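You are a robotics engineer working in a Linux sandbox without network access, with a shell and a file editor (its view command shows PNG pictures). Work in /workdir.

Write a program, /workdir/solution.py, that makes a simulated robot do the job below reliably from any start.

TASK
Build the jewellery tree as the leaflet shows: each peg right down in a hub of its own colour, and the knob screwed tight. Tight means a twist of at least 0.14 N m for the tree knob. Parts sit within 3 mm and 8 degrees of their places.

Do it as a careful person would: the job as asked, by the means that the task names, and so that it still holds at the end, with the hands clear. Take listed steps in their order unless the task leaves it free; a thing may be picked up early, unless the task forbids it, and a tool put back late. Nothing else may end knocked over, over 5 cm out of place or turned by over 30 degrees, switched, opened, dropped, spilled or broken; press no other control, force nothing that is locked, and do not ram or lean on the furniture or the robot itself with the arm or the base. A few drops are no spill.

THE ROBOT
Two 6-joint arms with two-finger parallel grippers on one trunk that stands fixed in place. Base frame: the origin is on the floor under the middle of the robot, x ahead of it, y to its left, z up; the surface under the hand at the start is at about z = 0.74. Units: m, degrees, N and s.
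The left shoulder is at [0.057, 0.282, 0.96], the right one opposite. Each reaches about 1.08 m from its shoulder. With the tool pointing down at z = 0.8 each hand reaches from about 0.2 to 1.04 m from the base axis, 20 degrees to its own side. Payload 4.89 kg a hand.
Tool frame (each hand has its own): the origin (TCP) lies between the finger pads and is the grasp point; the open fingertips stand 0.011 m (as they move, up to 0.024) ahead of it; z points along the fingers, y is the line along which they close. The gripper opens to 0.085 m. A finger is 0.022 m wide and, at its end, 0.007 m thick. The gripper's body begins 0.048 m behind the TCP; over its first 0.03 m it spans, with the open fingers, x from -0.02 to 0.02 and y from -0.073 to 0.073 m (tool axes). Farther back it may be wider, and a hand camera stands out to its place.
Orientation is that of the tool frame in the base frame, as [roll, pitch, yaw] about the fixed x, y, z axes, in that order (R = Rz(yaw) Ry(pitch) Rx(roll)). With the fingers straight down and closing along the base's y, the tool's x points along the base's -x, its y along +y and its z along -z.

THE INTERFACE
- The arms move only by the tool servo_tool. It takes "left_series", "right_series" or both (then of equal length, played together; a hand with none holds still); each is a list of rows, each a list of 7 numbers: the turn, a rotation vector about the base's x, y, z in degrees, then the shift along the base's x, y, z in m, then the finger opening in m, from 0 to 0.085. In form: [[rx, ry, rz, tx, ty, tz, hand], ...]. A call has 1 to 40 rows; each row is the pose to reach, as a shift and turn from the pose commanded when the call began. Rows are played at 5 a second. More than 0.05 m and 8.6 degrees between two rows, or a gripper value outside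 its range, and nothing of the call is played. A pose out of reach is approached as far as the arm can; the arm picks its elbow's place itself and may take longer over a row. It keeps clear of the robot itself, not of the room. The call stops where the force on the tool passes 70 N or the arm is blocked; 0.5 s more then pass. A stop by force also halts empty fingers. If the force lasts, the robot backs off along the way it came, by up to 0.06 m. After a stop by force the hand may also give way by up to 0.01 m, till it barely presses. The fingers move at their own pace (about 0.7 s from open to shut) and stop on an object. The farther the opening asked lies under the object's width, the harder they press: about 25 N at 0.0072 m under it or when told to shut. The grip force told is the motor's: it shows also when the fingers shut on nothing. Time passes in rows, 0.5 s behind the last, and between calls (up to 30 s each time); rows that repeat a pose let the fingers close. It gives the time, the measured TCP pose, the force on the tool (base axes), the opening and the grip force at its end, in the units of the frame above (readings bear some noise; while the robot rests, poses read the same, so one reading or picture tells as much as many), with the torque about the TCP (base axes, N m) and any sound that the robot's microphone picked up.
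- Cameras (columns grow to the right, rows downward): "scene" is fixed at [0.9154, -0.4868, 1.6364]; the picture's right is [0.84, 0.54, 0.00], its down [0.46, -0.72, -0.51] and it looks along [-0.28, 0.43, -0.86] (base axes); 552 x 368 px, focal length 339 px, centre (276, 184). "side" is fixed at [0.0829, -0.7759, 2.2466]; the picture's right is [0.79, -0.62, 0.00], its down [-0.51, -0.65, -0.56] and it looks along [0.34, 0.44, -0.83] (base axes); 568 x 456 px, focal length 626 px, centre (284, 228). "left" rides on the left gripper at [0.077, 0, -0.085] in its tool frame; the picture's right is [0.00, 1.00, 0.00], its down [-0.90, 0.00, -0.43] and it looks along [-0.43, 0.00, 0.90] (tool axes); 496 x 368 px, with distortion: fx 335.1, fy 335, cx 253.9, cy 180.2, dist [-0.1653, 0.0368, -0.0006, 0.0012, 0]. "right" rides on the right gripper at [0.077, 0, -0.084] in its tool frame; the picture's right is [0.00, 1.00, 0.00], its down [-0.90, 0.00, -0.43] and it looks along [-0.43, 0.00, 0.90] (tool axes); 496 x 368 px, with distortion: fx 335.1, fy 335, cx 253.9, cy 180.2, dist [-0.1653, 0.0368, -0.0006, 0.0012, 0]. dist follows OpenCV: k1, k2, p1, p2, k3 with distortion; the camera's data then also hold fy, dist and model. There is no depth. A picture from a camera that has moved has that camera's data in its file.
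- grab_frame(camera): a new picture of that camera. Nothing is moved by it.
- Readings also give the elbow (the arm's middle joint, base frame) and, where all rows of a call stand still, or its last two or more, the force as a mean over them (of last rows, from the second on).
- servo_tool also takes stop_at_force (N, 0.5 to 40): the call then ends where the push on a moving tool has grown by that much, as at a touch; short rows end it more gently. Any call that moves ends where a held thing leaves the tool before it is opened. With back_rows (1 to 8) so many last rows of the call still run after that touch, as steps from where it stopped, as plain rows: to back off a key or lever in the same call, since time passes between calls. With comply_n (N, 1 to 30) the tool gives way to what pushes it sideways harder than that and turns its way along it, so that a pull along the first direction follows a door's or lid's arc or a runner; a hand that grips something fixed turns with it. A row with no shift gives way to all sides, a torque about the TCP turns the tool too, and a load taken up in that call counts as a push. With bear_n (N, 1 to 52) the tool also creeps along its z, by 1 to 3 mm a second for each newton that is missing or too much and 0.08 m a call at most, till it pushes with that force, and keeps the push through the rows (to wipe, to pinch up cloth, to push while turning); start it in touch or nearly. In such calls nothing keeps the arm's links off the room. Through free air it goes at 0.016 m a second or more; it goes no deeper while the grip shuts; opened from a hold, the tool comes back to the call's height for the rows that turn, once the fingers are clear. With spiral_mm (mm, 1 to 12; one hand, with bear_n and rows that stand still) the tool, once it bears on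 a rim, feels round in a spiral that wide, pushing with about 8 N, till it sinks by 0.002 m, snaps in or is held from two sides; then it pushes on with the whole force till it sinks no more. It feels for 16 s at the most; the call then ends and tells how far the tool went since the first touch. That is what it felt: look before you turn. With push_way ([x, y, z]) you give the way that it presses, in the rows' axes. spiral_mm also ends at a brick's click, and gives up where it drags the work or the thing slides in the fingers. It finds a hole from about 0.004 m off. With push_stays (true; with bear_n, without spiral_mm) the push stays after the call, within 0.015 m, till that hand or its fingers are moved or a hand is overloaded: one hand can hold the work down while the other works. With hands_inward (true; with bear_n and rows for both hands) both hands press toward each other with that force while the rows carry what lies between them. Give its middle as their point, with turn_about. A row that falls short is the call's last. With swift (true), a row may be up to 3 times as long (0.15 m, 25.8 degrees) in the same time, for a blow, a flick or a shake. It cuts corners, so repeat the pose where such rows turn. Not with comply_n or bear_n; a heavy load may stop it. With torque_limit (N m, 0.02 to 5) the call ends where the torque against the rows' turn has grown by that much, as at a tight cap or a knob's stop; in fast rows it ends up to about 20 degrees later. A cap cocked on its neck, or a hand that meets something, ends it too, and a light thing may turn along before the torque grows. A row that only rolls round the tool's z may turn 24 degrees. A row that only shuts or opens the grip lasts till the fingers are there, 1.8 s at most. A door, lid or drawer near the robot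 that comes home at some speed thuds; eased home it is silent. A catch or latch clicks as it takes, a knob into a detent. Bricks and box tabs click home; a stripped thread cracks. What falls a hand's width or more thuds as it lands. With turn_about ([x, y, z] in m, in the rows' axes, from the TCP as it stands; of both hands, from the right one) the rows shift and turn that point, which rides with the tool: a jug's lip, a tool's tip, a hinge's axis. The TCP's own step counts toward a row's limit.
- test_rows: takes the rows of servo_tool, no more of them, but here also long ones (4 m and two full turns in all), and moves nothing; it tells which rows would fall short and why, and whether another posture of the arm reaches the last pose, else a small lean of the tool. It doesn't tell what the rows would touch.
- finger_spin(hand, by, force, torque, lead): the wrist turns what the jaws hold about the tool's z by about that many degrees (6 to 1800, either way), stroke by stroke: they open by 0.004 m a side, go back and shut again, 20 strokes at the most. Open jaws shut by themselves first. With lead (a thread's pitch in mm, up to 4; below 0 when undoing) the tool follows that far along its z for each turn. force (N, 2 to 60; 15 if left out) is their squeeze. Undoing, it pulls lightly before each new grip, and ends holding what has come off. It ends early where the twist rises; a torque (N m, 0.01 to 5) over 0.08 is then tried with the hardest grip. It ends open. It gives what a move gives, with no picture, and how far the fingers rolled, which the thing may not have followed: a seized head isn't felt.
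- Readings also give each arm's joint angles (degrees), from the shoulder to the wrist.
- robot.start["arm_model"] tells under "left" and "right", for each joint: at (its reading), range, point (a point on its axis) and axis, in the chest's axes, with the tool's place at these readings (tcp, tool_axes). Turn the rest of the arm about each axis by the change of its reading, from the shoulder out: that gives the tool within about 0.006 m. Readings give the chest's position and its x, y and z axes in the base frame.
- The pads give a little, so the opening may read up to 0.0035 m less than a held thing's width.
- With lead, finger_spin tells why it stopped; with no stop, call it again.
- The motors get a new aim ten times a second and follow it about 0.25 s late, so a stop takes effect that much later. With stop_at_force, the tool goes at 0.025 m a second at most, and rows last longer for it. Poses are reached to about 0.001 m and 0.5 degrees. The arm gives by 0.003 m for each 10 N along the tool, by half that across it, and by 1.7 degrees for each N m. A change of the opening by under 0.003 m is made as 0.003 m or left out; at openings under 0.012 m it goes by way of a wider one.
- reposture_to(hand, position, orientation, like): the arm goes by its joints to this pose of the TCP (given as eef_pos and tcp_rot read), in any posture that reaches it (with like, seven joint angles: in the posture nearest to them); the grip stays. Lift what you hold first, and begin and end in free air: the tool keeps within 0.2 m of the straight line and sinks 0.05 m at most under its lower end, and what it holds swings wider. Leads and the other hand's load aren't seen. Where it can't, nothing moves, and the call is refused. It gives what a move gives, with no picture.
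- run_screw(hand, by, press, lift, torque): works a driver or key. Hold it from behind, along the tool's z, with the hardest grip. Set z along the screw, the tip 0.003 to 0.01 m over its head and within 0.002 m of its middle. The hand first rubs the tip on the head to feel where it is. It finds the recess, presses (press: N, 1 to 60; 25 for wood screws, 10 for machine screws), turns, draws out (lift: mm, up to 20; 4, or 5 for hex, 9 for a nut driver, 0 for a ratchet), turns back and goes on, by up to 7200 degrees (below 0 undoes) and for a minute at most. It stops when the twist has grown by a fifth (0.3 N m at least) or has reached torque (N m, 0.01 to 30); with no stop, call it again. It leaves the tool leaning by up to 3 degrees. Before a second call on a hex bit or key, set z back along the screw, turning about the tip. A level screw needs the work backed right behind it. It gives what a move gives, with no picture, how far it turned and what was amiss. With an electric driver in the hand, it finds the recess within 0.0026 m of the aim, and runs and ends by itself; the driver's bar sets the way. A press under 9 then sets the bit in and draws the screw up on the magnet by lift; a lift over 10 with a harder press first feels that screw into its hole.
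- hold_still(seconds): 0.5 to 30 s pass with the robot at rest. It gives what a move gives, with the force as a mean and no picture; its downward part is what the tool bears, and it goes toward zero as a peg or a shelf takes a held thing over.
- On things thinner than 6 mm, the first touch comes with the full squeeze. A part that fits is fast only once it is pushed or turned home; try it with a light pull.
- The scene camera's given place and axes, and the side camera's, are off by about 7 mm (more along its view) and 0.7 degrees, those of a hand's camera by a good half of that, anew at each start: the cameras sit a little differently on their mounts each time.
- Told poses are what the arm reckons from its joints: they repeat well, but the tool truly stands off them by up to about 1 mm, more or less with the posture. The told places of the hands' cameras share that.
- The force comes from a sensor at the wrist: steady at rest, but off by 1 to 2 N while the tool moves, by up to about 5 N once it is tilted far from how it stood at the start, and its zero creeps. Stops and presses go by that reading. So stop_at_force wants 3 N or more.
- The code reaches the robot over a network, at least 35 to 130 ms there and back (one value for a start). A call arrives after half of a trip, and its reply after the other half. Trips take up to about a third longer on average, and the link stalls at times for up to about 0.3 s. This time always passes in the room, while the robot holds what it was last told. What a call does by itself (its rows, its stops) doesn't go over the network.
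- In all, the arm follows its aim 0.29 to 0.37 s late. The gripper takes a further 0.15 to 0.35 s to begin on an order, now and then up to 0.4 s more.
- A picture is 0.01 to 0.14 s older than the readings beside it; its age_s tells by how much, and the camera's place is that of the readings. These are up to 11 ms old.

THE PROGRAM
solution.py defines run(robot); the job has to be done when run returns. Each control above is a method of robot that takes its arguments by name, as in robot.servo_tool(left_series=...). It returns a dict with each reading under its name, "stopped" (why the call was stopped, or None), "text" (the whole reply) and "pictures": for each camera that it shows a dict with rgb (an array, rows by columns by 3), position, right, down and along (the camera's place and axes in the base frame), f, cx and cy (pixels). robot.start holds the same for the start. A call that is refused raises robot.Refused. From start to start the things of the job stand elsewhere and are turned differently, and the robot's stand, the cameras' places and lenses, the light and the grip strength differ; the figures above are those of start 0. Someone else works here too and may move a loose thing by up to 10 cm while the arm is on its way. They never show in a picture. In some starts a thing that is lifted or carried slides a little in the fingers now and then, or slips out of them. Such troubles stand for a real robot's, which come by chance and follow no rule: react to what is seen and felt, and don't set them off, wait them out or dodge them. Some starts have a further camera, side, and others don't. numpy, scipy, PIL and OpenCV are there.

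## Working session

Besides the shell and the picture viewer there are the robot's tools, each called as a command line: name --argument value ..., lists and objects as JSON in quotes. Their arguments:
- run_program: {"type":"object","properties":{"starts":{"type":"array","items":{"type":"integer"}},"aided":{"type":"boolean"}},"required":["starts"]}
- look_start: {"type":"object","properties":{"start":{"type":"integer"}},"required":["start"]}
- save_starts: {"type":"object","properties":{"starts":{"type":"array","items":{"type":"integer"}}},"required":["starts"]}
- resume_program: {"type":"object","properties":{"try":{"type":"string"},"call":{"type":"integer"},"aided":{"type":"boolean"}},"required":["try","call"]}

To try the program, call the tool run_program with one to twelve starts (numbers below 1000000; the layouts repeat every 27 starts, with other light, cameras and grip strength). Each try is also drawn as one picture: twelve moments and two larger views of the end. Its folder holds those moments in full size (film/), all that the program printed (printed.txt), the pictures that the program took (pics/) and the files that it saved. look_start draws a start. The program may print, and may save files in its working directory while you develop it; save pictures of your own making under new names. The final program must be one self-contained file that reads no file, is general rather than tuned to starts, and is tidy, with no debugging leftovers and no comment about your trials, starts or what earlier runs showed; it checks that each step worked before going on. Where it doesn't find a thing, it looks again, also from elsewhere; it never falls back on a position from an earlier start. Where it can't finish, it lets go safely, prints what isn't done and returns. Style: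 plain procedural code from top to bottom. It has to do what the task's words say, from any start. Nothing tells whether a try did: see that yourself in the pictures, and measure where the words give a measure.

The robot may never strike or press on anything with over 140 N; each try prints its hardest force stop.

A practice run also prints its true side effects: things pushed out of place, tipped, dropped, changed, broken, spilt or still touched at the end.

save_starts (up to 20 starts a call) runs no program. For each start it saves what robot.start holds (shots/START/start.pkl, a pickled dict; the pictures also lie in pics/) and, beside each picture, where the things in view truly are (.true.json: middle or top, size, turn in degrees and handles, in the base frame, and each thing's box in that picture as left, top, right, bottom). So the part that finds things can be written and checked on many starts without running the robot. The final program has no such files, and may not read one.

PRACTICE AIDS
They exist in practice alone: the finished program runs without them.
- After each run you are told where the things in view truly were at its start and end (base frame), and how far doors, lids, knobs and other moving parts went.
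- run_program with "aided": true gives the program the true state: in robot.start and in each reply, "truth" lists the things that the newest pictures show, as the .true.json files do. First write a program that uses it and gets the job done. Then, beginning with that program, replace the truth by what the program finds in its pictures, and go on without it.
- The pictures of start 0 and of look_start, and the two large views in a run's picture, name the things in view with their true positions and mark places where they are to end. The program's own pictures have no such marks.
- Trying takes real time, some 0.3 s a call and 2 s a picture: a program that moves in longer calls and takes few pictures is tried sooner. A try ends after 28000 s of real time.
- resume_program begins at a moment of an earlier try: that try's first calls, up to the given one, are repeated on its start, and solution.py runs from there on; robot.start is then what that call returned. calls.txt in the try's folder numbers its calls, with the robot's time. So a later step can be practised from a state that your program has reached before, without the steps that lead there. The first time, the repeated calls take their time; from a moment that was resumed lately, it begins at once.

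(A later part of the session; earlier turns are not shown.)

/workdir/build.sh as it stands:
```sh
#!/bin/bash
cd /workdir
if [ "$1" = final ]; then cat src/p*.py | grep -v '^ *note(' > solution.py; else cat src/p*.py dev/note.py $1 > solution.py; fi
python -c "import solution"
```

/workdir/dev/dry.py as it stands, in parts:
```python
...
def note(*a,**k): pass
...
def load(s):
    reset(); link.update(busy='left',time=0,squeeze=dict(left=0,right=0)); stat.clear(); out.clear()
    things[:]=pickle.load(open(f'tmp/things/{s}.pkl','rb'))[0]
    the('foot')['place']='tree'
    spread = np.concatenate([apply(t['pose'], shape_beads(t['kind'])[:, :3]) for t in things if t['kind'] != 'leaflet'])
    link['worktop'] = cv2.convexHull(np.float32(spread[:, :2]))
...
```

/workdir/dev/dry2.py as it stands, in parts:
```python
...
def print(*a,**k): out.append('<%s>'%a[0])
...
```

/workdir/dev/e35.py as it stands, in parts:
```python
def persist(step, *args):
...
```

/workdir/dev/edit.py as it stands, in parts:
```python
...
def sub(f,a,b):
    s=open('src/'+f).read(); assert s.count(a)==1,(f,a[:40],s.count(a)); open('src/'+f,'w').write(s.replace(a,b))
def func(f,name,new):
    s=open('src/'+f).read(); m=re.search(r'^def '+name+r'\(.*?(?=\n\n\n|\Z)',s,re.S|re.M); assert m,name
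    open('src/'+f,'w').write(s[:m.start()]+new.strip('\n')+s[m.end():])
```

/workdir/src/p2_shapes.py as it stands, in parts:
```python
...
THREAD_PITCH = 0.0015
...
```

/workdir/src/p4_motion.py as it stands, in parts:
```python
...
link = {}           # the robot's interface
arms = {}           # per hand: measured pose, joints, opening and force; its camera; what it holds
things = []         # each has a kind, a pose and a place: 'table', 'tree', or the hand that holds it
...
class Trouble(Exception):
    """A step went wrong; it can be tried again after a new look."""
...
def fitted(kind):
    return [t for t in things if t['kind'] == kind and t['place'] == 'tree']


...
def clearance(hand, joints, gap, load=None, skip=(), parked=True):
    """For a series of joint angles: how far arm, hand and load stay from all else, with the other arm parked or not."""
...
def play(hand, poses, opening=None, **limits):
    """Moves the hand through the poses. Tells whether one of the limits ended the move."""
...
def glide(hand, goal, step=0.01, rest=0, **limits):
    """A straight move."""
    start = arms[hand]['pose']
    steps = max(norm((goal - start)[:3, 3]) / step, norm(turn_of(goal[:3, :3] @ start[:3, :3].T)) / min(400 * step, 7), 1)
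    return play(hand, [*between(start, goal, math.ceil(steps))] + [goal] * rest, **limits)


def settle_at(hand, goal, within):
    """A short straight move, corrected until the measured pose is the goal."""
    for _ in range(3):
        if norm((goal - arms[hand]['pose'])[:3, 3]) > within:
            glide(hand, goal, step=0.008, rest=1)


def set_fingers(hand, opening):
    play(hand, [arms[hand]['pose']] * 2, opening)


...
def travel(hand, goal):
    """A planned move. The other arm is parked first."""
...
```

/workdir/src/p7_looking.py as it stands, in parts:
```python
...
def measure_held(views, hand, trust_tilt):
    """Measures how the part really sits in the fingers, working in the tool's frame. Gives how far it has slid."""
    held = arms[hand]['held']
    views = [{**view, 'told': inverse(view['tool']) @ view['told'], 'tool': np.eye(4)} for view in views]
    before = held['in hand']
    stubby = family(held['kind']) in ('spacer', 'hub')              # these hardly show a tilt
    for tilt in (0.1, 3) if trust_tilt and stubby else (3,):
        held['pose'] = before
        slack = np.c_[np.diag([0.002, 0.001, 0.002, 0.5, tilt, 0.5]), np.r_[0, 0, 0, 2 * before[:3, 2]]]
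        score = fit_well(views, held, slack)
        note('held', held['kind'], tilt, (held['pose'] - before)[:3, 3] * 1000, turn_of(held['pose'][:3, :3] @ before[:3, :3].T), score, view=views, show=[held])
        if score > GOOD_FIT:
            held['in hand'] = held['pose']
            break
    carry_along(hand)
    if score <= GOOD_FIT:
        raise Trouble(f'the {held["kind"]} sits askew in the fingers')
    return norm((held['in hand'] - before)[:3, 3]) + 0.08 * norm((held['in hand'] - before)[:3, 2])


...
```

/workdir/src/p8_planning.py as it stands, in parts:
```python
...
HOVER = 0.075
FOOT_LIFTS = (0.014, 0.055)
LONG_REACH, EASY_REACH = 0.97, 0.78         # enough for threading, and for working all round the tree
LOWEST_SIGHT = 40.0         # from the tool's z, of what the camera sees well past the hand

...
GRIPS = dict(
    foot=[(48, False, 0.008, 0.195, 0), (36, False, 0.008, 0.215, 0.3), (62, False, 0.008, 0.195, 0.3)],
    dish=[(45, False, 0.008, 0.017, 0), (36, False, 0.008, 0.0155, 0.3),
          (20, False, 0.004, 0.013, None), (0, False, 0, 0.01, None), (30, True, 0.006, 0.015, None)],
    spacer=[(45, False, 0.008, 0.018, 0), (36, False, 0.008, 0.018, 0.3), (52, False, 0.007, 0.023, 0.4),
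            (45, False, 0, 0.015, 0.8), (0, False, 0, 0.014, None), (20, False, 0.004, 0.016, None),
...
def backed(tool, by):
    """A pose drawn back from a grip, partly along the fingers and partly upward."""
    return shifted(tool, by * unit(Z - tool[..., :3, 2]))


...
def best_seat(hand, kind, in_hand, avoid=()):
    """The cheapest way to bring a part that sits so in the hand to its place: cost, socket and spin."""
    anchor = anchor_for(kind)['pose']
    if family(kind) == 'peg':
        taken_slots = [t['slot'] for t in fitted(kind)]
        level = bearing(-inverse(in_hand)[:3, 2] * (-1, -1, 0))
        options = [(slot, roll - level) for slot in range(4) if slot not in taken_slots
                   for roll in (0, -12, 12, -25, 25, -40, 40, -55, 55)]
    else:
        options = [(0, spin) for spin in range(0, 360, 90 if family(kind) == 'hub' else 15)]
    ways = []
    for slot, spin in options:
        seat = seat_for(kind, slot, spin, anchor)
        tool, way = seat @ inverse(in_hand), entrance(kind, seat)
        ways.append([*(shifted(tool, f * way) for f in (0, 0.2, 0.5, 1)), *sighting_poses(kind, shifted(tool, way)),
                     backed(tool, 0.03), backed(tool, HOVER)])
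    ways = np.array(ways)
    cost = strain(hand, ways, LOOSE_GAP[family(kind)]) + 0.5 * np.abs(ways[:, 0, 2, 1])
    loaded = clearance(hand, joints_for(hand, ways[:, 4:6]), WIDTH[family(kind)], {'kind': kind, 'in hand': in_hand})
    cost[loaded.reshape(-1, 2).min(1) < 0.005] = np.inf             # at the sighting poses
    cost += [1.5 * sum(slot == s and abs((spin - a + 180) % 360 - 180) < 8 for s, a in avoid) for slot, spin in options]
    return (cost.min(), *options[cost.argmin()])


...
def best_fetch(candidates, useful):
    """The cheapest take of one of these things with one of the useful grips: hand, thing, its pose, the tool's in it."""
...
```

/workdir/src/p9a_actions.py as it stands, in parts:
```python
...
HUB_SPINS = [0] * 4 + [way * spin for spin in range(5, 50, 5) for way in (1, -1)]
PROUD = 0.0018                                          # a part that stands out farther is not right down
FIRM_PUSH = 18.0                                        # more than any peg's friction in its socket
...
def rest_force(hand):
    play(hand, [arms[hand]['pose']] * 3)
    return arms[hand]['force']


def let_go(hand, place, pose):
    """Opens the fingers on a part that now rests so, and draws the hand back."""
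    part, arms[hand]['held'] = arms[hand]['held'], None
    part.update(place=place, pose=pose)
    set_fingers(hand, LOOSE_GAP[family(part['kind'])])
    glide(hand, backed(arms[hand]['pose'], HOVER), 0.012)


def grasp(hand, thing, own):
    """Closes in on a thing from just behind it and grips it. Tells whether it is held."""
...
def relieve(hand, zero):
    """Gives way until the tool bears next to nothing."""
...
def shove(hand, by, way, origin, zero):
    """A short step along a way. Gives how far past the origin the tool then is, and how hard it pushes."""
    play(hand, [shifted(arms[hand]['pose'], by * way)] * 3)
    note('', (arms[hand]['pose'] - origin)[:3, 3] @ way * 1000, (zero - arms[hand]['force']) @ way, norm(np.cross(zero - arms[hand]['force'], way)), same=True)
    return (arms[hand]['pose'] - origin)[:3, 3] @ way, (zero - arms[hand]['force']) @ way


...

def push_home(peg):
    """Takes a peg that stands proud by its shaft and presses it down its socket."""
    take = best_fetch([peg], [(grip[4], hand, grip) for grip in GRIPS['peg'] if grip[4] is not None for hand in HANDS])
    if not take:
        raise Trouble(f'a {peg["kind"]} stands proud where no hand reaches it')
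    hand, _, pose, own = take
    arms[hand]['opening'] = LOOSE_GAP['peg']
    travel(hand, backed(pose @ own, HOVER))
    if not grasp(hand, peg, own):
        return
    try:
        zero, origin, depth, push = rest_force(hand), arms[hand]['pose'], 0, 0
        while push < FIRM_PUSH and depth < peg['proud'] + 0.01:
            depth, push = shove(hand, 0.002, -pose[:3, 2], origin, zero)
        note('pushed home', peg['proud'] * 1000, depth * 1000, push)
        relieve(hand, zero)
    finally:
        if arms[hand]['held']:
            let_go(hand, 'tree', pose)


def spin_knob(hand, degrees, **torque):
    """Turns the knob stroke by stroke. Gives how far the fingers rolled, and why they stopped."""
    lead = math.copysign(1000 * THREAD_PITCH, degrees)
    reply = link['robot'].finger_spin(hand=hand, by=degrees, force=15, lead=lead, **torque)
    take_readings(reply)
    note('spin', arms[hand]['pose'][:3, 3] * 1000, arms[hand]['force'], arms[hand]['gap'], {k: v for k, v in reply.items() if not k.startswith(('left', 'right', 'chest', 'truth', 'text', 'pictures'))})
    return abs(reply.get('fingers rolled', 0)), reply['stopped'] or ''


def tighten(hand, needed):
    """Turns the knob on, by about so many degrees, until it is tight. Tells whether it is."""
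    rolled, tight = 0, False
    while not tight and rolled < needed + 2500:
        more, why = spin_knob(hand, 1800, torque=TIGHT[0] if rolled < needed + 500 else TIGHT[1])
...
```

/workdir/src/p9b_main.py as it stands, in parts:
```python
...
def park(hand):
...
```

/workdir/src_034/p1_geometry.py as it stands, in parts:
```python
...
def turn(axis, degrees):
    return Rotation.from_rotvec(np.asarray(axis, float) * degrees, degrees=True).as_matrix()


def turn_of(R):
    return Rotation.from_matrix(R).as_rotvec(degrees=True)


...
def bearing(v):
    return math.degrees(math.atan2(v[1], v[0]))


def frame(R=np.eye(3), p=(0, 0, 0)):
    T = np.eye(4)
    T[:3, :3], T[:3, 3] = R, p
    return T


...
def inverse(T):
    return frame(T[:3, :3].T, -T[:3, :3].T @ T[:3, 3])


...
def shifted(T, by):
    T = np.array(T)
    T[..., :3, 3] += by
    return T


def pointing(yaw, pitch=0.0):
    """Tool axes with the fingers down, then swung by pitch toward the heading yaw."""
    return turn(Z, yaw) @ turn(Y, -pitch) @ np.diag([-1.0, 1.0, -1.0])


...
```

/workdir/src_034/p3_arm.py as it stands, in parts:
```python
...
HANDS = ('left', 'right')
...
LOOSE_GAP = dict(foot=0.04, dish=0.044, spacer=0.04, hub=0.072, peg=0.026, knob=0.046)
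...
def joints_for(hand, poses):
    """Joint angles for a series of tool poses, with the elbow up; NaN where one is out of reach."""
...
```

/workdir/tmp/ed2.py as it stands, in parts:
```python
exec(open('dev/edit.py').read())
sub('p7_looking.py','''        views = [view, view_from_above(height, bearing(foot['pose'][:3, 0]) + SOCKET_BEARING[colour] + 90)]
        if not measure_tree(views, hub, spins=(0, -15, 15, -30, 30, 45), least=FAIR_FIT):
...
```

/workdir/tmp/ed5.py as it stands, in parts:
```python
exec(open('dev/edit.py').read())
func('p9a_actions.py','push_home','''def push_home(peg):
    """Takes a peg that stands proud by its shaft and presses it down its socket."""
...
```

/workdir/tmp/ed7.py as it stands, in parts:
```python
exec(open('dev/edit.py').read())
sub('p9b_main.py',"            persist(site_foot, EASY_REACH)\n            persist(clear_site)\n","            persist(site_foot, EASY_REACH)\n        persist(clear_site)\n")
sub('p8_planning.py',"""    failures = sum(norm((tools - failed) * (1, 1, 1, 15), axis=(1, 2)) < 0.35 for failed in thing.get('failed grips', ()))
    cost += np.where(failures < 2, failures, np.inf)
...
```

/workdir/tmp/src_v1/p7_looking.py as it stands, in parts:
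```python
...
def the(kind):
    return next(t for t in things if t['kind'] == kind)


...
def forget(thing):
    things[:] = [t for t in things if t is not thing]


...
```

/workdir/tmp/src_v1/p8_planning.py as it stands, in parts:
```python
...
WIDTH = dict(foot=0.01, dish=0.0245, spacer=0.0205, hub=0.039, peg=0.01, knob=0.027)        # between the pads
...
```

```bash
cd /workdir && cat > dev/e39.py <<'EOF'


_tr2 = take_readings
def take_readings(reply):
    _tr2(reply)
    for h in HANDS: arms[h]['torque'] = np.array(reply[h + '_wrist_torque'])
def run(robot):
    link.update(robot=robot, busy='right')
    for hand in HANDS:
        arms[hand] = {'hand': hand, 'held': None, 'opening': robot.start[hand + '_finger_gap'], 'mount error': np.zeros(6)}
    take_readings(robot.start)
    hand = min(HANDS, key=lambda h: arms[h]['gap'])
    arm = arms[hand]; arm['opening'] = 0.0
    origin = arm['pose']
    def show(tag):
        print(tag, 'd', ((arm['pose'] - origin)[:3, 3] * 1000).round(1), 'F', (arm['force'] - zero).round(1), 'M', (arm['torque'] - t0).round(2), 'j6 %.0f' % arm['joints'][5])
    print(hand, arm['gap'], arm['force'], arm['joints'], turn_of(origin[:3, :3] @ pointing(bearing(-origin[:3, 0])).T), origin[:3, 2])
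    f0 = rest_force(hand)
    glide(hand, shifted(origin, 0.004 * Z), 0.002, rest=3)
    zero, t0 = arm['force'], arm['torque']
    print('touch force', f0 - zero)
    print(glide(hand, shifted(origin, -0.006 * Z), 0.001, stop_at_force=4)); rest_force(hand); show('touch')
    def pull():
        here = arm['pose']
        play(hand, [shifted(here, 0.002 * Z)] * 4); show('  pull')
        play(hand, [shifted(arm['pose'], -0.002 * Z)] * 4); show('  back')
    pull()
    for k in range(5):
        if arm['joints'][5] > 120: break
        p = arm['pose']
        play(hand, [shifted(p @ frame(turn(Z, a)), -a / 360 * THREAD_PITCH * Z) for a in (16, 32, 48, 48, 48, 48)])
        show('turn %d' % (48 * k + 48))
        pull()
EOF
./build.sh dev/e39.py
```

```text
(no output)
```

resume_program --try "034_start141" --call 1411

```text
start 141: the program ran to its end; ended at 2776 s after 21 calls; force stops 0; side effects: tree knob is still touched; picture: runs/039_start141/film.png
truly, at the start (base frame, m): marble tree foot middle [0.719, -0.024, 0.874], turned 88.0 degrees; ring dish middle [0.569, 0.038, 0.752], turned 110.0 degrees; brass spacer middle [0.765, -0.167, 0.758], turned -94.0 degrees; teal tree peg middle [0.575, 0.413, 0.759], turned -62.0 degrees; teal tree peg middle [0.596, 0.373, 0.759], turned -62.0 degrees; teal tree peg middle [0.614, 0.338, 0.759], turned -62.0 degrees; teal tree peg middle [0.634, 0.299, 0.759], turned -62.0 degrees; teal tree hub middle [0.66, -0.202, 0.757], turned -135.0 degrees; brass spacer middle [0.761, 0.127, 0.758], turned 33.0 degrees; pink tree peg middle [0.764, 0.395, 0.759], turned -92.0 degrees; pink tree peg middle [0.763, 0.353, 0.759], turned -92.0 degrees; pink tree peg middle [0.761, 0.309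, 0.759], turned -92.0 degrees; pink tree peg middle [0.76, 0.267, 0.759], turned -92.0 degrees; pink tree hub middle [0.851, -0.236, 0.757], turned -101.0 degrees; brass spacer middle [0.533, -0.084, 0.758], turned -5.0 degrees; yellow tree peg middle [0.635, -0.304, 0.759], turned -86.0 degrees
truly, at the end (base frame, m): marble tree foot middle [0.728, -0.039, 0.874], turned 94.0 degrees; ring dish middle [0.728, -0.038, 0.774], turned 24.0 degrees; brass spacer middle [0.729, -0.039, 0.944], turned -32.0 degrees; teal tree peg middle [0.771, -0.077, 0.867], turned -112.0 degrees; teal tree peg middle [0.69, -0.081, 0.867], turned 156.0 degrees; teal tree peg middle [0.685, -0.001, 0.867], turned 16.0 degrees; teal tree peg middle [0.766, 0.004, 0.867], turned -57.0 degrees; teal tree hub middle [0.728, -0.039, 0.839], turned -87.0 degrees; brass spacer middle [0.728, -0.038, 0.804], turned -48.0 degrees; pink tree peg middle [0.777, -0.036, 0.931], turned -96.0 degrees; pink tree peg middle [0.731, -0.089, 0.931], turned -170.0 degrees; pink tree peg middle [0.678, -0.042, 0.931], turned 113.0 degrees; pink tree peg middle [0.725, 0.01, 0.931], turned 24.0 degrees; pink tree hub middle [0.728, -0.039, 0.909], turned -86.0 degrees; brass spacer middle [0.728, -0.039, 0.874], turned -87.0 degrees; yellow tree peg middle [0.756, -0.008, 0.994], turned -31.0 degrees
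left 0.0269 [-0.2 -0.1  0.1] [25.2 49.5 34.  81.2 90.1 -3.7] [1.11 2.01 0.  ] [-0.04  0.02 -1.  ]
touch force [-0.01  0.21  0.65]
True
touch d [ 0.3 -0.5  0. ] F [0.  0.1 0.8] M [-0.01 -0.07 -0.02] j6 -4
  pull d [ 0.2 -0.6  2. ] F [ 0.2 -0.   0.1] M [ 0.01  0.   -0.02] j6 -4
  back d [ 0.  -0.5  0.2] F [ 0.1 -0.2  0.5] M [ 0.02 -0.05 -0.03] j6 -4
turn 48 d [ 0.  -0.4  0.4] F [-0.   0.2  0.4] M [ 0.06 -0.06 -0.02] j6 -52
  pull d [ 0.1 -0.3  2.2] F [-0.1  0.2  0.1] M [-0.03 -0.06  0.  ] j6 -52
  back d [ 0.2 -0.4  0.2] F [ 0.3 -0.   0.3] M [0.02 0.   0.01] j6 -52
turn 96 d [-0.1 -0.3  0.2] F [-0.4  0.2  1.7] M [ 0.03 -0.04  0.  ] j6 -100
  pull d [-0.2 -0.2  1.4] F [ 0.  -0.1  0.1] M [ 0.02 -0.02  0.01] j6 -100
  back d [ 0.  -0.4  0.2] F [ 0.1 -0.2  1.7] M [ 0.07 -0.03 -0.01] j6 -100
turn 144 d [ 0.2 -0.6  0.2] F [-0.4  0.   3.1] M [ 0.07 -0.1  -0.01] j6 -148
  pull d [ 0.1 -0.5  1.1] F [-0.2  0.   0.1] M [ 0.05 -0.11 -0.01] j6 -148
  back d [ 0.2 -0.6  0.1] F [-0.3  0.   1.4] M [ 0.   -0.12 -0.01] j6 -148
turn 192 d [-0.3 -0.8  0.1] F [-0.8  0.9  3. ] M [ 0.01 -0.01  0.01] j6 -175
  pull d [ 0.2 -1.2  1.1] F [-0.2  0.   0.1] M [ 0.02 -0.07  0.01] j6 -175
  back d [ 0.  -1.1  0. ] F [0.2 0.  1.9] M [0.05 0.01 0.  ] j6 -175
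turn 240 d [-0.3 -1.2  0. ] F [1.5 0.7 3. ] M [ 0.09 -0.05  0.  ] j6 -175
  pull d [-1.  -1.7  1.2] F [0.1 0.1 0. ] M [0.01 0.01 0.  ] j6 -175
  back d [-0.8 -1.8  0. ] F [0.  0.1 2.4] M [ 0.03 -0.04  0.01] j6 -175
```

resume_program --try "034_start120" --call 647

```text
start 120: the program ran to its end; ended at 1189 s after 21 calls; force stops 0; side effects: tree knob is still touched; picture: runs/040_start120/film.png
truly, at the start (base frame, m): marble tree foot middle [0.851, 0.066, 0.874], turned 89.0 degrees; ring dish middle [0.697, 0.049, 0.752], turned 64.0 degrees; brass spacer middle [0.587, -0.022, 0.758], turned 74.0 degrees; teal tree peg middle [0.679, 0.448, 0.759], turned -127.0 degrees; teal tree peg middle [0.653, 0.412, 0.759], turned -127.0 degrees; teal tree peg middle [0.629, 0.381, 0.759], turned -127.0 degrees; teal tree peg middle [0.602, 0.345, 0.759], turned -127.0 degrees; teal tree hub middle [0.74, -0.084, 0.757], turned -6.0 degrees; brass spacer middle [0.808, -0.251, 0.758], turned 55.0 degrees; pink tree peg middle [0.833, 0.423, 0.759], turned -108.0 degrees; pink tree peg middle [0.82, 0.383, 0.759], turned -108.0 degrees; pink tree peg middle [0.806, 0.341, 0.759], turned -108.0 degrees; pink tree peg middle [0.792, 0.301, 0.759], turned -108.0 degrees; pink tree hub middle [0.853, -0.178, 0.757], turned 109.0 degrees; brass spacer middle [0.607, -0.088, 0.758], turned -13.0 degrees; yellow tree peg middle [0.664, -0.176, 0.759], turned -73.0 degrees
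truly, at the end (base frame, m): marble tree foot middle [0.702, 0.02, 0.874], turned 91.0 degrees; ring dish middle [0.702, 0.02, 0.774], turned 67.0 degrees; brass spacer middle [0.702, 0.02, 0.804], turned 74.0 degrees; teal tree peg middle [0.742, 0.062, 0.867], turned -71.0 degrees; teal tree peg middle [0.661, 0.06, 0.867], turned 39.0 degrees; teal tree peg middle [0.663, -0.021, 0.867], turned 144.0 degrees; teal tree peg middle [0.744, -0.019, 0.867], turned -141.0 degrees; teal tree hub middle [0.702, 0.02, 0.839], turned 91.0 degrees; brass spacer middle [0.703, 0.02, 0.944], turned 10.0 degrees; pink tree peg middle [0.752, 0.021, 0.931], turned -99.0 degrees; pink tree peg middle [0.652, 0.019, 0.931], turned 83.0 degrees; pink tree peg middle [0.703, -0.03, 0.931], turned -170.0 degrees; pink tree peg middle [0.701, 0.069, 0.931], turned 11.0 degrees; pink tree hub middle [0.702, 0.02, 0.909], turned 1.0 degrees; brass spacer middle [0.702, 0.02, 0.874], turned -10.0 degrees; yellow tree peg middle [0.731, 0.05, 0.994], turned -27.0 degrees
left 0.0268 [-0.9  2.3 -0.2] [ 21.9  36.9  56.5  93.1  90.5 -22.5] [ 0.56  0.15 -0.  ] [-0.    0.01 -1.  ]
touch force [-0.23 -0.13  0.48]
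True
touch d [ 0.2  0.6 -1.7] F [-0.1  0.8  0.5] M [-0.12 -0.01  0.  ] j6 -23
  pull d [0.2 0.4 0.3] F [-0.1  0.2 -0.6] M [-0.02  0.06  0.04] j6 -22
  back d [ 0.3  0.3 -1.9] F [-0.2  0.1  0.3] M [ 0.02 -0.04  0.04] j6 -23
turn 48 d [ 0.5  0.4 -1.9] F [ 0.6  0.4 -0.1] M [-0.02  0.08 -0.01] j6 -71
  pull d [ 0.5  0.4 -1.9] F [ 0.2  0.3 -5. ] M [-0.04  0.06 -0.01] j6 -71
  back d [ 0.5  0.4 -1.9] F [-0.2  0.4 -1.2] M [-0.02  0.07 -0.02] j6 -71
turn 96 d [ 0.7  0.3 -2.1] F [ 1.1  0.3 -0.4] M [-0.11 -0.22  0.04] j6 -119
  pull d [ 0.8  0.3 -2.1] F [-0.6  0.5 -5.1] M [-0.14 -0.13  0.06] j6 -119
  back d [ 0.7  0.4 -2.1] F [ 2.5  0.3 -1.6] M [-0.13 -0.12  0.  ] j6 -119
turn 144 d [ 0.8  0.1 -2.2] F [ 2.8  0.1 -1. ] M [-0.12 -0.15  0.05] j6 -167
  pull d [ 0.7  0.1 -2.2] F [ 2.6  0.1 -4.5] M [-0.13 -0.15  0.02] j6 -167
  back d [ 0.8  0.5 -2.1] F [ 0.1  0.9 -0.4] M [-0.16 -0.05  0.03] j6 -167
turn 192 d [ 0.4 -0.3 -2.1] F [ 2.3  2.4 -0.5] M [-0.28  0.05  0.05] j6 -175
  pull d [ 0.7 -0.1 -2.2] F [ 1.   1.6 -5. ] M [-0.23  0.11  0.01] j6 -175
  back d [ 0.4  0.1 -2.2] F [ 2.7  1.  -2.3] M [-0.06  0.04  0.  ] j6 -175
turn 240 d [ 0.2 -0.4 -2.1] F [ 1.8  1.9 -2.1] M [-0.03  0.06  0.  ] j6 -175
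  pull d [-0.4 -1.1 -1.8] F [ 1.3  1.6 -5.4] M [-0.04 -0.06  0.03] j6 -175
  back d [ 0.1 -0.6 -2. ] F [ 1.4  2.2 -2.2] M [-0.03  0.09  0.02] j6 -175
```

```bash
cd /workdir && cat > dev/e41.py <<'EOF'


def run(robot):
    link.update(robot=robot, busy='right')
    for hand in HANDS:
        arms[hand] = {'hand': hand, 'held': None, 'opening': robot.start[hand + '_finger_gap'], 'mount error': np.zeros(6)}
    take_readings(robot.start)
    hand = min(HANDS, key=lambda h: arms[h]['gap'])
    arm = arms[hand]; arm['opening'] = 0.0
    origin = arm['pose']
    glide(hand, shifted(origin, 0.004 * Z), 0.002, rest=3)
    for dx in (-3, -1.5, 0, 1.5, 3):
        row = []
        for dy in (-3, -1.5, 0, 1.5, 3):
            above = shifted(origin, (dx / 1000, dy / 1000, 0.004))
            settle_at(hand, above, 0.0003)
            zero = rest_force(hand)
            glide(hand, shifted(above, -0.012 * Z), 0.001, stop_at_force=4)
            d = (arm['pose'] - origin)[:3, 3] * 1000; f0 = rest_force(hand) - zero
            p = arm['pose']
            play(hand, [shifted(p @ frame(turn(Z, a)), -a / 360 * THREAD_PITCH * Z) for a in (16, 32, 48, 48, 48)])
            play(hand, [shifted(arm['pose'], 0.002 * Z)] * 4)
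            pull = (arm['force'] - zero)[2]
            row.append('(%.1f %.1f) z%.1f F%.0f,%.0f pull %.0f' % (*d, *f0[:2], pull))
            if pull < -2:
                play(hand, [shifted(arm['pose'], -0.0015 * Z)] * 3)
                p = arm['pose']
                play(hand, [shifted(p @ frame(turn(Z, -a)), a / 360 * THREAD_PITCH * Z) for a in (16, 32, 48, 64, 80, 96, 112, 128, 128, 128)])
                if glide(hand, shifted(arm['pose'], 0.005 * Z), 0.001, stop_at_force=5):
                    print(' | '.join(row), 'STUCK'); return
            glide(hand, shifted(arm['pose'], 0.004 * Z), 0.002)
            glide(hand, shifted(above, 0.002 * Z), 0.02)
        print(' | '.join(row))
EOF
./build.sh dev/e41.py
```

```text
(no output)
```

resume_program --try "034_start141" --call 1411

```text
start 141: the program ran to its end; ended at 3128 s after 244 calls; force stops 0; side effects: tree knob is still touched; picture: runs/041_start141/film.png
truly, at the start (base frame, m): marble tree foot middle [0.719, -0.024, 0.874], turned 88.0 degrees; ring dish middle [0.569, 0.038, 0.752], turned 110.0 degrees; brass spacer middle [0.765, -0.167, 0.758], turned -94.0 degrees; teal tree peg middle [0.575, 0.413, 0.759], turned -62.0 degrees; teal tree peg middle [0.596, 0.373, 0.759], turned -62.0 degrees; teal tree peg middle [0.614, 0.338, 0.759], turned -62.0 degrees; teal tree peg middle [0.634, 0.299, 0.759], turned -62.0 degrees; teal tree hub middle [0.66, -0.202, 0.757], turned -135.0 degrees; brass spacer middle [0.761, 0.127, 0.758], turned 33.0 degrees; pink tree peg middle [0.764, 0.395, 0.759], turned -92.0 degrees; pink tree peg middle [0.763, 0.353, 0.759], turned -92.0 degrees; pink tree peg middle [0.761, 0.309, 0.759], turned -92.0 degrees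; pink tree peg middle [0.76, 0.267, 0.759], turned -92.0 degrees; pink tree hub middle [0.851, -0.236, 0.757], turned -101.0 degrees; brass spacer middle [0.533, -0.084, 0.758], turned -5.0 degrees; yellow tree peg middle [0.635, -0.304, 0.759], turned -86.0 degrees
truly, at the end (base frame, m): marble tree foot middle [0.728, -0.039, 0.874], turned 94.0 degrees; ring dish middle [0.728, -0.038, 0.774], turned 24.0 degrees; brass spacer middle [0.729, -0.039, 0.944], turned -32.0 degrees; teal tree peg middle [0.77, -0.077, 0.867], turned -112.0 degrees; teal tree peg middle [0.69, -0.081, 0.867], turned 156.0 degrees; teal tree peg middle [0.685, -0.001, 0.867], turned 16.0 degrees; teal tree peg middle [0.766, 0.004, 0.867], turned -57.0 degrees; teal tree hub middle [0.728, -0.039, 0.839], turned -87.0 degrees; brass spacer middle [0.728, -0.038, 0.804], turned -48.0 degrees; pink tree peg middle [0.777, -0.036, 0.931], turned -96.0 degrees; pink tree peg middle [0.731, -0.089, 0.931], turned -170.0 degrees; pink tree peg middle [0.678, -0.042, 0.931], turned 113.0 degrees; pink tree peg middle [0.725, 0.01, 0.931], turned 24.0 degrees; pink tree hub middle [0.728, -0.039, 0.909], turned -86.0 degrees; brass spacer middle [0.728, -0.04, 0.874], turned -87.0 degrees; yellow tree peg middle [0.756, -0.008, 0.994], turned -32.0 degrees
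(-3.5 -2.9) z0.3 F-0,-0 pull -0 | (-3.1 -1.5) z0.1 F0,0 pull -0 | (-2.6 0.3) z0.3 F0,-0 pull 0 | (-2.9 1.7) z-0.4 F0,1 pull -0 | (-2.3 3.4) z-3.6 F2,2 pull -4
(-1.8 -2.7) z-0.1 F0,-0 pull -1 | (-1.7 -1.3) z0.1 F-0,0 pull -0 | (-1.4 -0.3) z0.1 F0,-0 pull -0 | (-1.5 2.4) z-5.2 F-0,0 pull -0 | (-1.4 3.3) z-5.6 F-0,-0 pull 0
(-0.2 -3.0) z-3.9 F-0,-0 pull -0 | (-0.1 -1.4) z-3.9 F0,-0 pull 0 | (-0.4 0.1) z-4.0 F0,0 pull -0 | (-0.1 1.6) z-3.9 F0,0 pull 0 | (-0.5 3.4) z-4.6 F-1,1 pull 0
(1.1 -3.2) z-4.0 F-0,0 pull 0 | (2.1 -1.0) z-4.0 F0,-0 pull -0 | (1.6 -0.2) z-3.9 F-0,0 pull 0 | (1.6 1.5) z-4.0 F0,-0 pull -0 | (1.7 3.0) z-4.0 F0,0 pull -0
(2.9 -3.0) z-3.9 F0,-1 pull 0 | (3.0 -1.7) z-6.9 F0,0 pull 0 | (3.2 -0.1) z-6.9 F0,-0 pull 0 | (2.6 2.3) z-6.9 F1,1 pull 0 | (3.1 3.1) z-6.8 F-0,-0 pull 0
```

```bash
cd /workdir && cp -r src src_041 && sed -n 1,75p src/p1_geometry.py
```

```text
"""Builds the jewellery tree: dish, three tiers of spacer, hub and four pegs, then the knob.

Parts are found by fitting their shapes to the hand cameras' pictures. Every move is planned
against a model of the arm, the hand and the things on the table. Units: m, degrees, N.
"""
import functools
import itertools
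import math

import cv2
import numpy as np
from scipy.ndimage import map_coordinates
from scipy.sparse.csgraph import dijkstra
from scipy.spatial import cKDTree
from scipy.spatial.transform import Rotation

X, Y, Z = np.eye(3)
norm = np.linalg.norm


# ---------------------------------------------------------------- frames and solids

def unit(v):
    v = np.asarray(v, float)
    return v / np.maximum(norm(v, axis=-1, keepdims=True), 1e-12)


def turn(axis, degrees):
    return Rotation.from_rotvec(np.asarray(axis, float) * degrees, degrees=True).as_matrix()


def turn_of(R):
    return Rotation.from_matrix(R).as_rotvec(degrees=True)


def heading(degrees):
    return np.array([math.cos(math.radians(degrees)), math.sin(math.radians(degrees)), 0.0])


def bearing(v):
    return math.degrees(math.atan2(v[1], v[0]))


def frame(R=np.eye(3), p=(0, 0, 0)):
    T = np.eye(4)
    T[:3, :3], T[:3, 3] = R, p
    return T


def nudge(x):
    return frame(turn(x[3:6], 1), x[:3])


def inverse(T):
    return frame(T[:3, :3].T, -T[:3, :3].T @ T[:3, 3])


def apply(T, P):
    return np.asarray(P) @ T[:3, :3].T + T[:3, 3]


def shifted(T, by):
    T = np.array(T)
    T[..., :3, 3] += by
    return T


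def pointing(yaw, pitch=0.0):
    """Tool axes with the fingers down, then swung by pitch toward the heading yaw."""
    return turn(Z, yaw) @ turn(Y, -pitch) @ np.diag([-1.0, 1.0, -1.0])


def cone(a, b, ra, rb=None, rims=(1, 1), sides=8):
    """rims: which end circles show as edges; sides: edge points along each flank."""
    a, b = np.array(a, float), np.array(b, float)
```

```bash
cd /workdir && cat > /tmp/ed.py <<'EOF'
exec(open('dev/edit.py').read())
sub('p1_geometry.py', '''def pointing(yaw, pitch=0.0):''', '''def swung(T, about, degrees):
    """A pose turned about the z axis of a frame."""
    return about @ frame(turn(Z, degrees)) @ inverse(about) @ T


def pointing(yaw, pitch=0.0):''')
func('p9a_actions.py', 'push_home', '''def push_home(peg):
    """Takes a peg that stands proud by its shaft and presses it down its socket, twisting it so that it can't bind."""
    take = best_fetch([peg], [(grip[4], hand, grip) for grip in GRIPS['peg'] if grip[4] is not None for hand in HANDS])
    if not take:
        raise Trouble(f'a {peg["kind"]} stands proud where no hand reaches it')
    hand, _, pose, own = take
    arm, outward = arms[hand], pose[:3, 2]
    arm['opening'] = LOOSE_GAP['peg']
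    travel(hand, backed(pose @ own, HOVER))
    if not grasp(hand, peg, own):
        return
    try:
        zero, origin = rest_force(hand), arm['pose']
        room = clearance(hand, joints_for(hand, [swung(origin, pose, a) for a in PEG_TWISTS]), WIDTH['peg'])
        free = [0, *PEG_TWISTS[room > 0.001]]
        for swing in np.diff([0, 0, 0] + 7 * [max(free), min(free)] + [0]):
            depth, push = (origin - arm['pose'])[:3, 3] @ outward, (arm['force'] - zero) @ outward
            note('pushing home', peg['proud'] * 1000, swing, depth * 1000, push)
            by = np.clip((FIRM_PUSH - push) / 2500, 0, 0.002) * (depth < peg['proud'] + 0.01)
            play(hand, [shifted(swung(arm['pose'], pose, f * swing), -by * outward) for f in (1 / 3, 2 / 3, 1, 1, 1)])
        relieve(hand, zero)
    finally:
        if arm['held']:
            let_go(hand, 'tree', pose)
''')
sub('p9a_actions.py', '''PROUD = 0.0018 ''', '''PEG_TWISTS = np.array([-7, -4, 4, 7])
PROUD = 0.0018 ''')
func('p9a_actions.py', 'spin_knob', '''def spin_knob(hand, degrees, **torque):
    """Turns the knob stroke by stroke. Gives how far the fingers rolled, and why they stopped."""
    lead = math.copysign(1000 * THREAD_PITCH, degrees)
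    reply = link['robot'].finger_spin(hand=hand, by=degrees, force=15, lead=lead, **torque)
    take_readings(reply)
    note('spin', arms[hand]['pose'][:3, 3] * 1000, arms[hand]['force'], arms[hand]['gap'], {k: v for k, v in reply.items() if not k.startswith(('left', 'right', 'chest', 'truth', 'text', 'pictures'))})
    if 'nothing' in (reply['stopped'] or ''):
        arms[hand]['held'] = None
        forget(the('knob'))
        set_fingers(hand, LOOSE_GAP['knob'])
        raise Trouble('the knob is gone from between the fingers')
    return abs(reply.get('fingers rolled', 0)), reply['stopped'] or ''
''')
func('p9a_actions.py', 'screw', '''def start_thread(hand, seat):
    """Sets the held knob on the stud and gives it a first turn. Tells whether it then resists a light pull."""
    arm, zero = arms[hand], rest_force(hand)
    if not glide(hand, shifted(seat @ inverse(arm['held']['in hand']), 0.004 * Z), 0.001, stop_at_force=4):
        return False
    note('knob touch', (arm['pose'] - seat @ inverse(arm['held']['in hand']))[:3, 3] * 1000, arm['force'] - zero, arm['joints'])
    pressed = shifted(arm['pose'], -0.0015 * Z)
    play(hand, [swung(pressed, seat, -f * FIRST_TURN) for f in (*np.linspace(0, 1, 9), 1, 1)])
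    note('knob turned', (arm['pose'] - pressed)[:3, 3] * 1000, arm['force'] - zero)
    relieve(hand, zero)
    pull = shove(hand, 0.0025, Z, pressed, zero)[1]
    relieve(hand, zero)
    note('knob pull', pull, arm['force'] - zero)
    return pull > 2.5


def screw(hand, seat):
    """Starts the held knob on its thread and turns it tight. Where that fails, undoes it. Tells whether it is on."""
    arm, knob = arms[hand], arms[hand]['held']
    if not start_thread(hand, seat):
        return False
    knob['tight'] = tighten(hand, 360 * (knob['pose'] - seat)[2, 3] / THREAD_PITCH)
    for _ in range(0 if knob['tight'] else 5):
        spin_knob(hand, -1800)
        if abs(arm['gap'] - WIDTH['knob']) < 0.004:                 # it has come off and is held
            return False
    let_go(hand, 'tree', seat)
    return True
''')
sub('p7_looking.py', "in ('spacer', 'hub')              # these hardly show a tilt", "in ('spacer', 'hub', 'knob')      # these hardly show a tilt")
sub('p8_planning.py', '''                     backed(tool, 0.03), backed(tool, HOVER)])
''', '''                     backed(tool, 0.03), backed(tool, HOVER), *[swung(tool, seat, -FIRST_TURN)] * (kind == 'knob')])
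''')
sub('p8_planning.py', '''FOOT_LIFTS = (0.014, 0.055)
''', '''FOOT_LIFTS = (0.014, 0.055)
FIRST_TURN = 64.0                           # of the knob on its stud, before the fingers first let go
''')
EOF
python /tmp/ed.py && ./build.sh && grep -n "def joints_for" -A8 src/p3_arm.py | head -14 && cat dev/dry2.py | head -40 && cat dev/dry.py | head -70
```

```text
62:def joints_for(hand, poses):
63-    """Joint angles for a series of tool poses, with the elbow up; NaN where one is out of reach."""
64-    T = mirrored(hand, np.reshape(poses, (-1, 4, 4)))
65-    tool_x, tool_z = T[:, :3, 0], T[:, :3, 2]
66-    wrist = T[:, :3, 3] - TOOL_LENGTH * tool_z - SHOULDER
67-    with np.errstate(invalid='ignore'):
68-        q1 = np.arctan2(wrist[:, 1], wrist[:, 0]) - np.arcsin(WRIST_OFFSET / norm(wrist[:, :2], axis=1))
69-        outward, inward = arm_axes(q1)
70-        lean = (np.arctan2(dot(tool_z, outward), tool_z[:, 2]) % (2 * np.pi)) - np.pi / 2
import sys
args=sys.argv[1:]; sys.argv=sys.argv[:1]
src=open('dev/dry.py').read().split('for s in ([int')[0].replace("def persist(step,*a): return step(*a)\n","")
exec(src)
class R:
    class Refused(Exception): pass
def survey(): out.append('survey')
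_pr=print
def print(*a,**k): out.append('<%s>'%a[0])
def measure_held(views,hand,trust_tilt):
    h=arms[hand]['held']
    if 'noised' not in h or h['noised'] is not h['taken at']:
        h['noised']=h['taken at']; h['in hand']=nudge(np.r_[rng.normal(0,0.0005,3)*(1,0.2,1),rng.normal(0,1.0,3)*(0.2,1,0.2)*(family(h['kind'])=='peg')])@h['in hand']; carry_along(hand)
    return 0
def jiggle():
    f=the('foot'); f['pose']=f['pose']@frame(turn(Z,rng.uniform(0,90)))
    movers=[t for t in things if family(t['kind']) in ('foot','dish','spacer','hub','knob')]
    for t in movers:
        if rng.random()<0.5:
            for _ in range(30):
                d=rng.uniform(-0.07,0.07,2); c=middle(t)[:2]+d
                if room_at(c[None],[t])[0]>norm(bounds(t['kind'])[1][:2])*0.8+0.012 and inside_worktop([c])[0]>0:
                    t['pose']=shifted(t['pose'],(*d,0))
                    if t['pose'][2,2]>0.9: t['pose']=t['pose']@frame(turn(Z,rng.uniform(0,360)))
                    break
def one(seed):
    global rng
    rng=np.random.default_rng(seed); load(seed%27); link['robot']=R; jiggle(); t0=time.time(); p0=the('foot')['pose'][:2,3]
    try: build(); park(link['busy']); res='ok'
    except Trouble as e: out.append('TROUBLE '+str(e)); res='FAIL'
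    _pr(seed,res,p0,the('foot')['pose'][:2,3],'%.0fs'%(time.time()-t0),stat['rows'],' '.join(out),flush=True)
if args and args[0]=='from':
    rng=np.random.default_rng(0); load(0); load_note(args[1],int(args[2])); link['robot']=R
    for t in things:
        if t['place']=='tree' and 'slot' in t: stat[t['kind'],t['slot']]=1
    try: build()
    except Trouble as e: out.append('TROUBLE '+str(e))
    _pr(' '.join(out))
else:
    for a in args: one(int(a))
exec(open('dev/load.py').read())
np.set_printoptions(precision=3,suppress=True,linewidth=200)
def note(*a,**k): pass
stat={}; out=[]
def play(hand,poses,opening=None,**limits):
    arm=arms[hand]; poses=list(poses)
    if opening is not None: arm['opening']=opening; arm['gap']=opening if opening else stat['w']
    q=joints_for(hand,poses)
    if np.isnan(q).any():
        import traceback; out.append('UNREACHABLE(%s)'%','.join(f.name for f in traceback.extract_stack()[-4:-1])); q=np.r_[[arm['joints']],q[~np.isnan(q[:,0])]]
    arm['pose'],arm['joints'],arm['force']=poses[-1],q[-1],np.zeros(3); stat['rows']=stat.get('rows',0)+len(poses)
    carry_along(hand)
    return False
def take_view(h): return None
def still_there(v,t): return True
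def measure_held(*a,**k): return 0
def register(*a): pass
def measure_tree(*a,**k): return True
def find_foot(*a): return True
def measure_square(*a): pass
def measure_socket(views,hub,slot):
    c=hub['kind'].split()[0]; return (c+' peg',slot) in stat and dict(kind=c+' peg',place='tree',slot=slot,proud=0,pose=seat_for(c+' peg',slot,0,hub['pose']))
def first_survey(): pass
def fit_well(*a): return 1
def persist(step,*a): return step(*a)
def thread(hand,seat):
    arms[hand]['held']['tight']=True; k=arms[hand]['held']['kind']; stat[k,arms[hand]['held']['slot']]=1; glide(hand,seat@inverse(arms[hand]['held']['in hand'])); let_go(hand,'tree',seat)
    out.append((k[0]+'%d'%stat['g'] if 'peg' in k else k.split()[-1][:2])+hand[0].upper()+('%.1f'%stat['c'] if stat['c']>0.6 else '')); return True
press=screw=thread
_sh=shift
def shift(take,p): out.append('S'+take[1]['kind'].split()[-1][0]); _sh(take,p)
_gr=grasp
def grasp(h,t,own): stat['g']=round(math.degrees(math.acos(np.clip(-own[2,2],-1,1)))); stat['w']=WIDTH[family(t['kind'])]; return _gr(h,t,own)
_mf=move_foot
def move_foot(*a): out.append('F%.0f'%(1000*a[-1])); _mf(*a)
_bs=best_seat
def best_seat(*a,**k):
    r=_bs(*a,**k); stat['c']=r[0]; return r
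def load(s):
    reset(); link.update(busy='left',time=0,squeeze=dict(left=0,right=0)); stat.clear(); out.clear()
    things[:]=pickle.load(open(f'tmp/things/{s}.pkl','rb'))[0]
    the('foot')['place']='tree'
    spread = np.concatenate([apply(t['pose'], shape_beads(t['kind'])[:, :3]) for t in things if t['kind'] != 'leaflet'])
    link['worktop'] = cv2.convexHull(np.float32(spread[:, :2]))
for s in ([int(a) for a in sys.argv[1:]] or range(27)):
    load(s); t0=time.time(); p0=the('foot')['pose'][:2,3]
    try: build(); park(link['busy'])
    except Trouble as e: out.append('TROUBLE '+str(e))
    print(s,p0,the('foot')['pose'][:2,3],'%.0fs'%(time.time()-t0),stat['rows'],' '.join(out),flush=True)
```

```bash
cd /workdir && cat > dev/e42.py <<'EOF'


def resume(robot, name):
    link.update(robot=robot, busy='right')
    T, M, link['worktop'] = _pk.load(open(f'/workdir/tmp/{name}.pkl', 'rb'))
    things[:] = T
    for hand in HANDS:
        arms[hand] = {'hand': hand, 'held': None, 'opening': robot.start[hand + '_finger_gap'], 'mount error': M[hand]}
    take_readings(robot.start)
def run(robot):
    resume(robot, 's141')
    persist(check_tier, 'yellow')
    print([(p['slot'], round(p['proud'] * 1000, 1)) for p in fitted('yellow peg')], the('foot')['pose'][:2, 3])
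    persist(check_knob)
    park(link['busy'])
EOF
./build.sh dev/e42.py; python - <<'EOF'
import pickle
T,M,W=pickle.load(open('/workdir/tmp/s141.pkl','rb'))
print([(t['kind'],t['place'],t.get('slot')) for t in T if t['kind'] in ('knob','yellow peg')])
EOF
```

```text
[('knob', 'table', None), ('yellow peg', 'tree', 0), ('yellow peg', 'tree', 1), ('yellow peg', 'tree', 2), ('yellow peg', 'tree', 3)]
```

resume_program --try "034_start141" --call 649

```text
start 141: the program ran to its end; ended at 1592 s after 108 calls; force stops 0; side effects: none; picture: runs/042_start141/film.png
truly, at the start (base frame, m): marble tree foot middle [0.719, -0.024, 0.874], turned 88.0 degrees; ring dish middle [0.569, 0.038, 0.752], turned 110.0 degrees; brass spacer middle [0.765, -0.167, 0.758], turned -94.0 degrees; teal tree peg middle [0.575, 0.413, 0.759], turned -62.0 degrees; teal tree peg middle [0.596, 0.373, 0.759], turned -62.0 degrees; teal tree peg middle [0.614, 0.338, 0.759], turned -62.0 degrees; teal tree peg middle [0.634, 0.299, 0.759], turned -62.0 degrees; teal tree hub middle [0.66, -0.202, 0.757], turned -135.0 degrees; brass spacer middle [0.761, 0.127, 0.758], turned 33.0 degrees; pink tree peg middle [0.764, 0.395, 0.759], turned -92.0 degrees; pink tree peg middle [0.763, 0.353, 0.759], turned -92.0 degrees; pink tree peg middle [0.761, 0.309, 0.759], turned -92.0 degrees; pink tree peg middle [0.76, 0.267, 0.759], turned -92.0 degrees; pink tree hub middle [0.851, -0.236, 0.757], turned -101.0 degrees; brass spacer middle [0.533, -0.084, 0.758], turned -5.0 degrees; yellow tree peg middle [0.635, -0.304, 0.759], turned -86.0 degrees
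truly, at the end (base frame, m): marble tree foot middle [0.722, -0.03, 0.874], turned 91.0 degrees; ring dish middle [0.722, -0.029, 0.774], turned 21.0 degrees; brass spacer middle [0.723, -0.03, 0.944], turned -35.0 degrees; teal tree peg middle [0.762, -0.07, 0.867], turned -116.0 degrees; teal tree peg middle [0.682, -0.07, 0.867], turned 153.0 degrees; teal tree peg middle [0.682, 0.011, 0.867], turned 13.0 degrees; teal tree peg middle [0.763, 0.011, 0.867], turned -61.0 degrees; teal tree hub middle [0.722, -0.03, 0.839], turned -90.0 degrees; brass spacer middle [0.722, -0.029, 0.804], turned -51.0 degrees; pink tree peg middle [0.772, -0.029, 0.931], turned -98.0 degrees; pink tree peg middle [0.723, -0.08, 0.931], turned -172.0 degrees; pink tree peg middle [0.673, -0.031, 0.931], turned 111.0 degrees; pink tree peg middle [0.721, 0.019, 0.931], turned 21.0 degrees; pink tree hub middle [0.722, -0.03, 0.909], turned -89.0 degrees; brass spacer middle [0.722, -0.03, 0.874], turned -90.0 degrees; yellow tree peg middle [0.752, 0.0, 0.994], turned -35.0 degrees
A yellow peg stands 7 mm proud; pushing it home.
A yellow peg stands 2 mm proud; pushing it home.
[(0, np.float64(0.4)), (1, np.float64(0.1)), (2, np.float64(0.2)), (3, np.float64(0.1))] [ 0.72 -0.03]
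```

```bash
cd /workdir && grep -a "pushing home\|knob\|spin\|socket yellow" runs/042_start141/log.txt | cut -c1-200
```

```text
socket yellow 0 7.366 (0.9701 0 110) (51.71 0.9528) [-0.0272 -0.0279 0] 
socket yellow 1 0.06415 (0.9782 0.04802 102) (50.06 0.9728) [-0.133 0.0723 0] 
socket yellow 2 0.2481 (0.9593 0.02316 102) (48.91 0.9668) [-0.0575 -0.2118 0] 
socket yellow 3 0.197 (0.9307 0 102) (44.73 0.9263) [-0.4796 -0.1439 -0] 
pushing home 7.366 0 0 0 
pushing home 7.366 0 0.3771 3.307 
pushing home 7.366 7 0.6118 7.58 
pushing home 7.366 -14 1.987 8.315 
pushing home 7.366 14 4.016 7.568 
pushing home 7.366 -14 5.251 11.19 
pushing home 7.366 14 6.739 11.39 
pushing home 7.366 -14 7.906 13.76 
pushing home 7.366 14 9.25 12.85 
pushing home 7.366 -14 11 15.75 
pushing home 7.366 14 11.84 14.33 
pushing home 7.366 -14 12.83 15.18 
pushing home 7.366 14 13.36 16.74 
pushing home 7.366 -14 13.75 16.69 
pushing home 7.366 14 13.58 18.08 
pushing home 7.366 -14 13.98 19.11 
pushing home 7.366 7 13.7 17.58 
socket yellow 0 1.971 (0.9853 0 102) (49.3 0.9664) [-0.8232 0.0671 -0] 
socket yellow 1 0.00495 (0.9767 0 102) (49.62 0.9713) [-0.147 0.0681 0] 
socket yellow 2 0.2116 (0.959 0.03101 102) (49.16 0.9669) [-0.113 -0.2018 0] 
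socket yellow 3 0.113 (0.9634 0.2164 102) (48.68 0.9516) [-0.433 -0.1141 0] 
pushing home 1.971 0 0 0 
pushing home 1.971 0 0.4354 3.868 
pushing home 1.971 7 0.8155 8.421 
pushing home 1.971 -14 2.514 10.4 
pushing home 1.971 14 4.528 8.383 
pushing home 1.971 -14 5.075 11.23 
pushing home 1.971 14 6.349 13.44 
pushing home 1.971 -14 7.166 14.23 
pushing home 1.971 14 7.843 16.54 
pushing home 1.971 -14 7.774 17.22 
pushing home 1.971 14 8.336 17.49 
pushing home 1.971 -14 8.404 18.98 
pushing home 1.971 14 8.729 17.99 
pushing home 1.971 -14 8.835 17.13 
pushing home 1.971 14 8.892 17.27 
pushing home 1.971 -14 8.997 18.9 
pushing home 1.971 7 8.843 18.15 
socket yellow 0 0.3865 (0.9687 0.1255 102) (48.16 0.95) [-1.033 -0.0694 -0] 
socket yellow 1 0.05593 (0.9786 0 102) (49.82 0.9732) [-0.1091 0.0535 0] 
socket yellow 2 0.2145 (0.9691 0.02578 102) (49.3 0.9704) [-0.0525 -0.2327 0] 
socket yellow 3 0.1003 (0.9543 0.07692 102) (46.94 0.9427) [-0.3731 -0.0295 -0] 
step knob 1351 #012
look knob [0.3142 0.494 -0.0247] [-0.0017 -0.0135 -0.0004] 0.8542 #013
grip knob left False 0.0269 [0.28 -0.23 0.54] 44.9 [0 0 26.96] [0 0 -1] #014
held knob 0.1 [1.11 1.08 -3.21] [0.049 0.0018 -0.0009] 0.9192 #015
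entry knob left 0 240 0.336 3.632 
knob touch [-0.31 0.14 11.83] [-0.2 -0.24 -0.53] [24.5 44.3 44.3 88.7 89.9 -7.2] 
knob turned [-0.2 0.2 1.2] [1.06 -0.65 -2.46] 
1.2:4.9/0 knob pull 4.89 [0.41 -0.36 -0.09] 
spin [722 -29.4 1029] [-0.3 -0.4 0.11] 0.0408 {'stopped': None, 'time_s': 1456.5, 'fingers rolled': 980.0, 'strokes': 6} 
spin [722.8 -29.7 1027] [-0.42 -0.45 0.13] 0.0408 {'stopped': None, 'time_s': 1521.4, 'fingers rolled': 900.0, 'strokes': 6} 
spin [722.1 -29.2 1025] [0.04 -0.9 -0.28] 0.0408 {'stopped': 'the twist at the wrist rose to the torque asked for', 'time_s': 1580.8, 'fingers rolled': 541.0, 'strokes': 6} 
knob 0.3471 0.7169 #018
```

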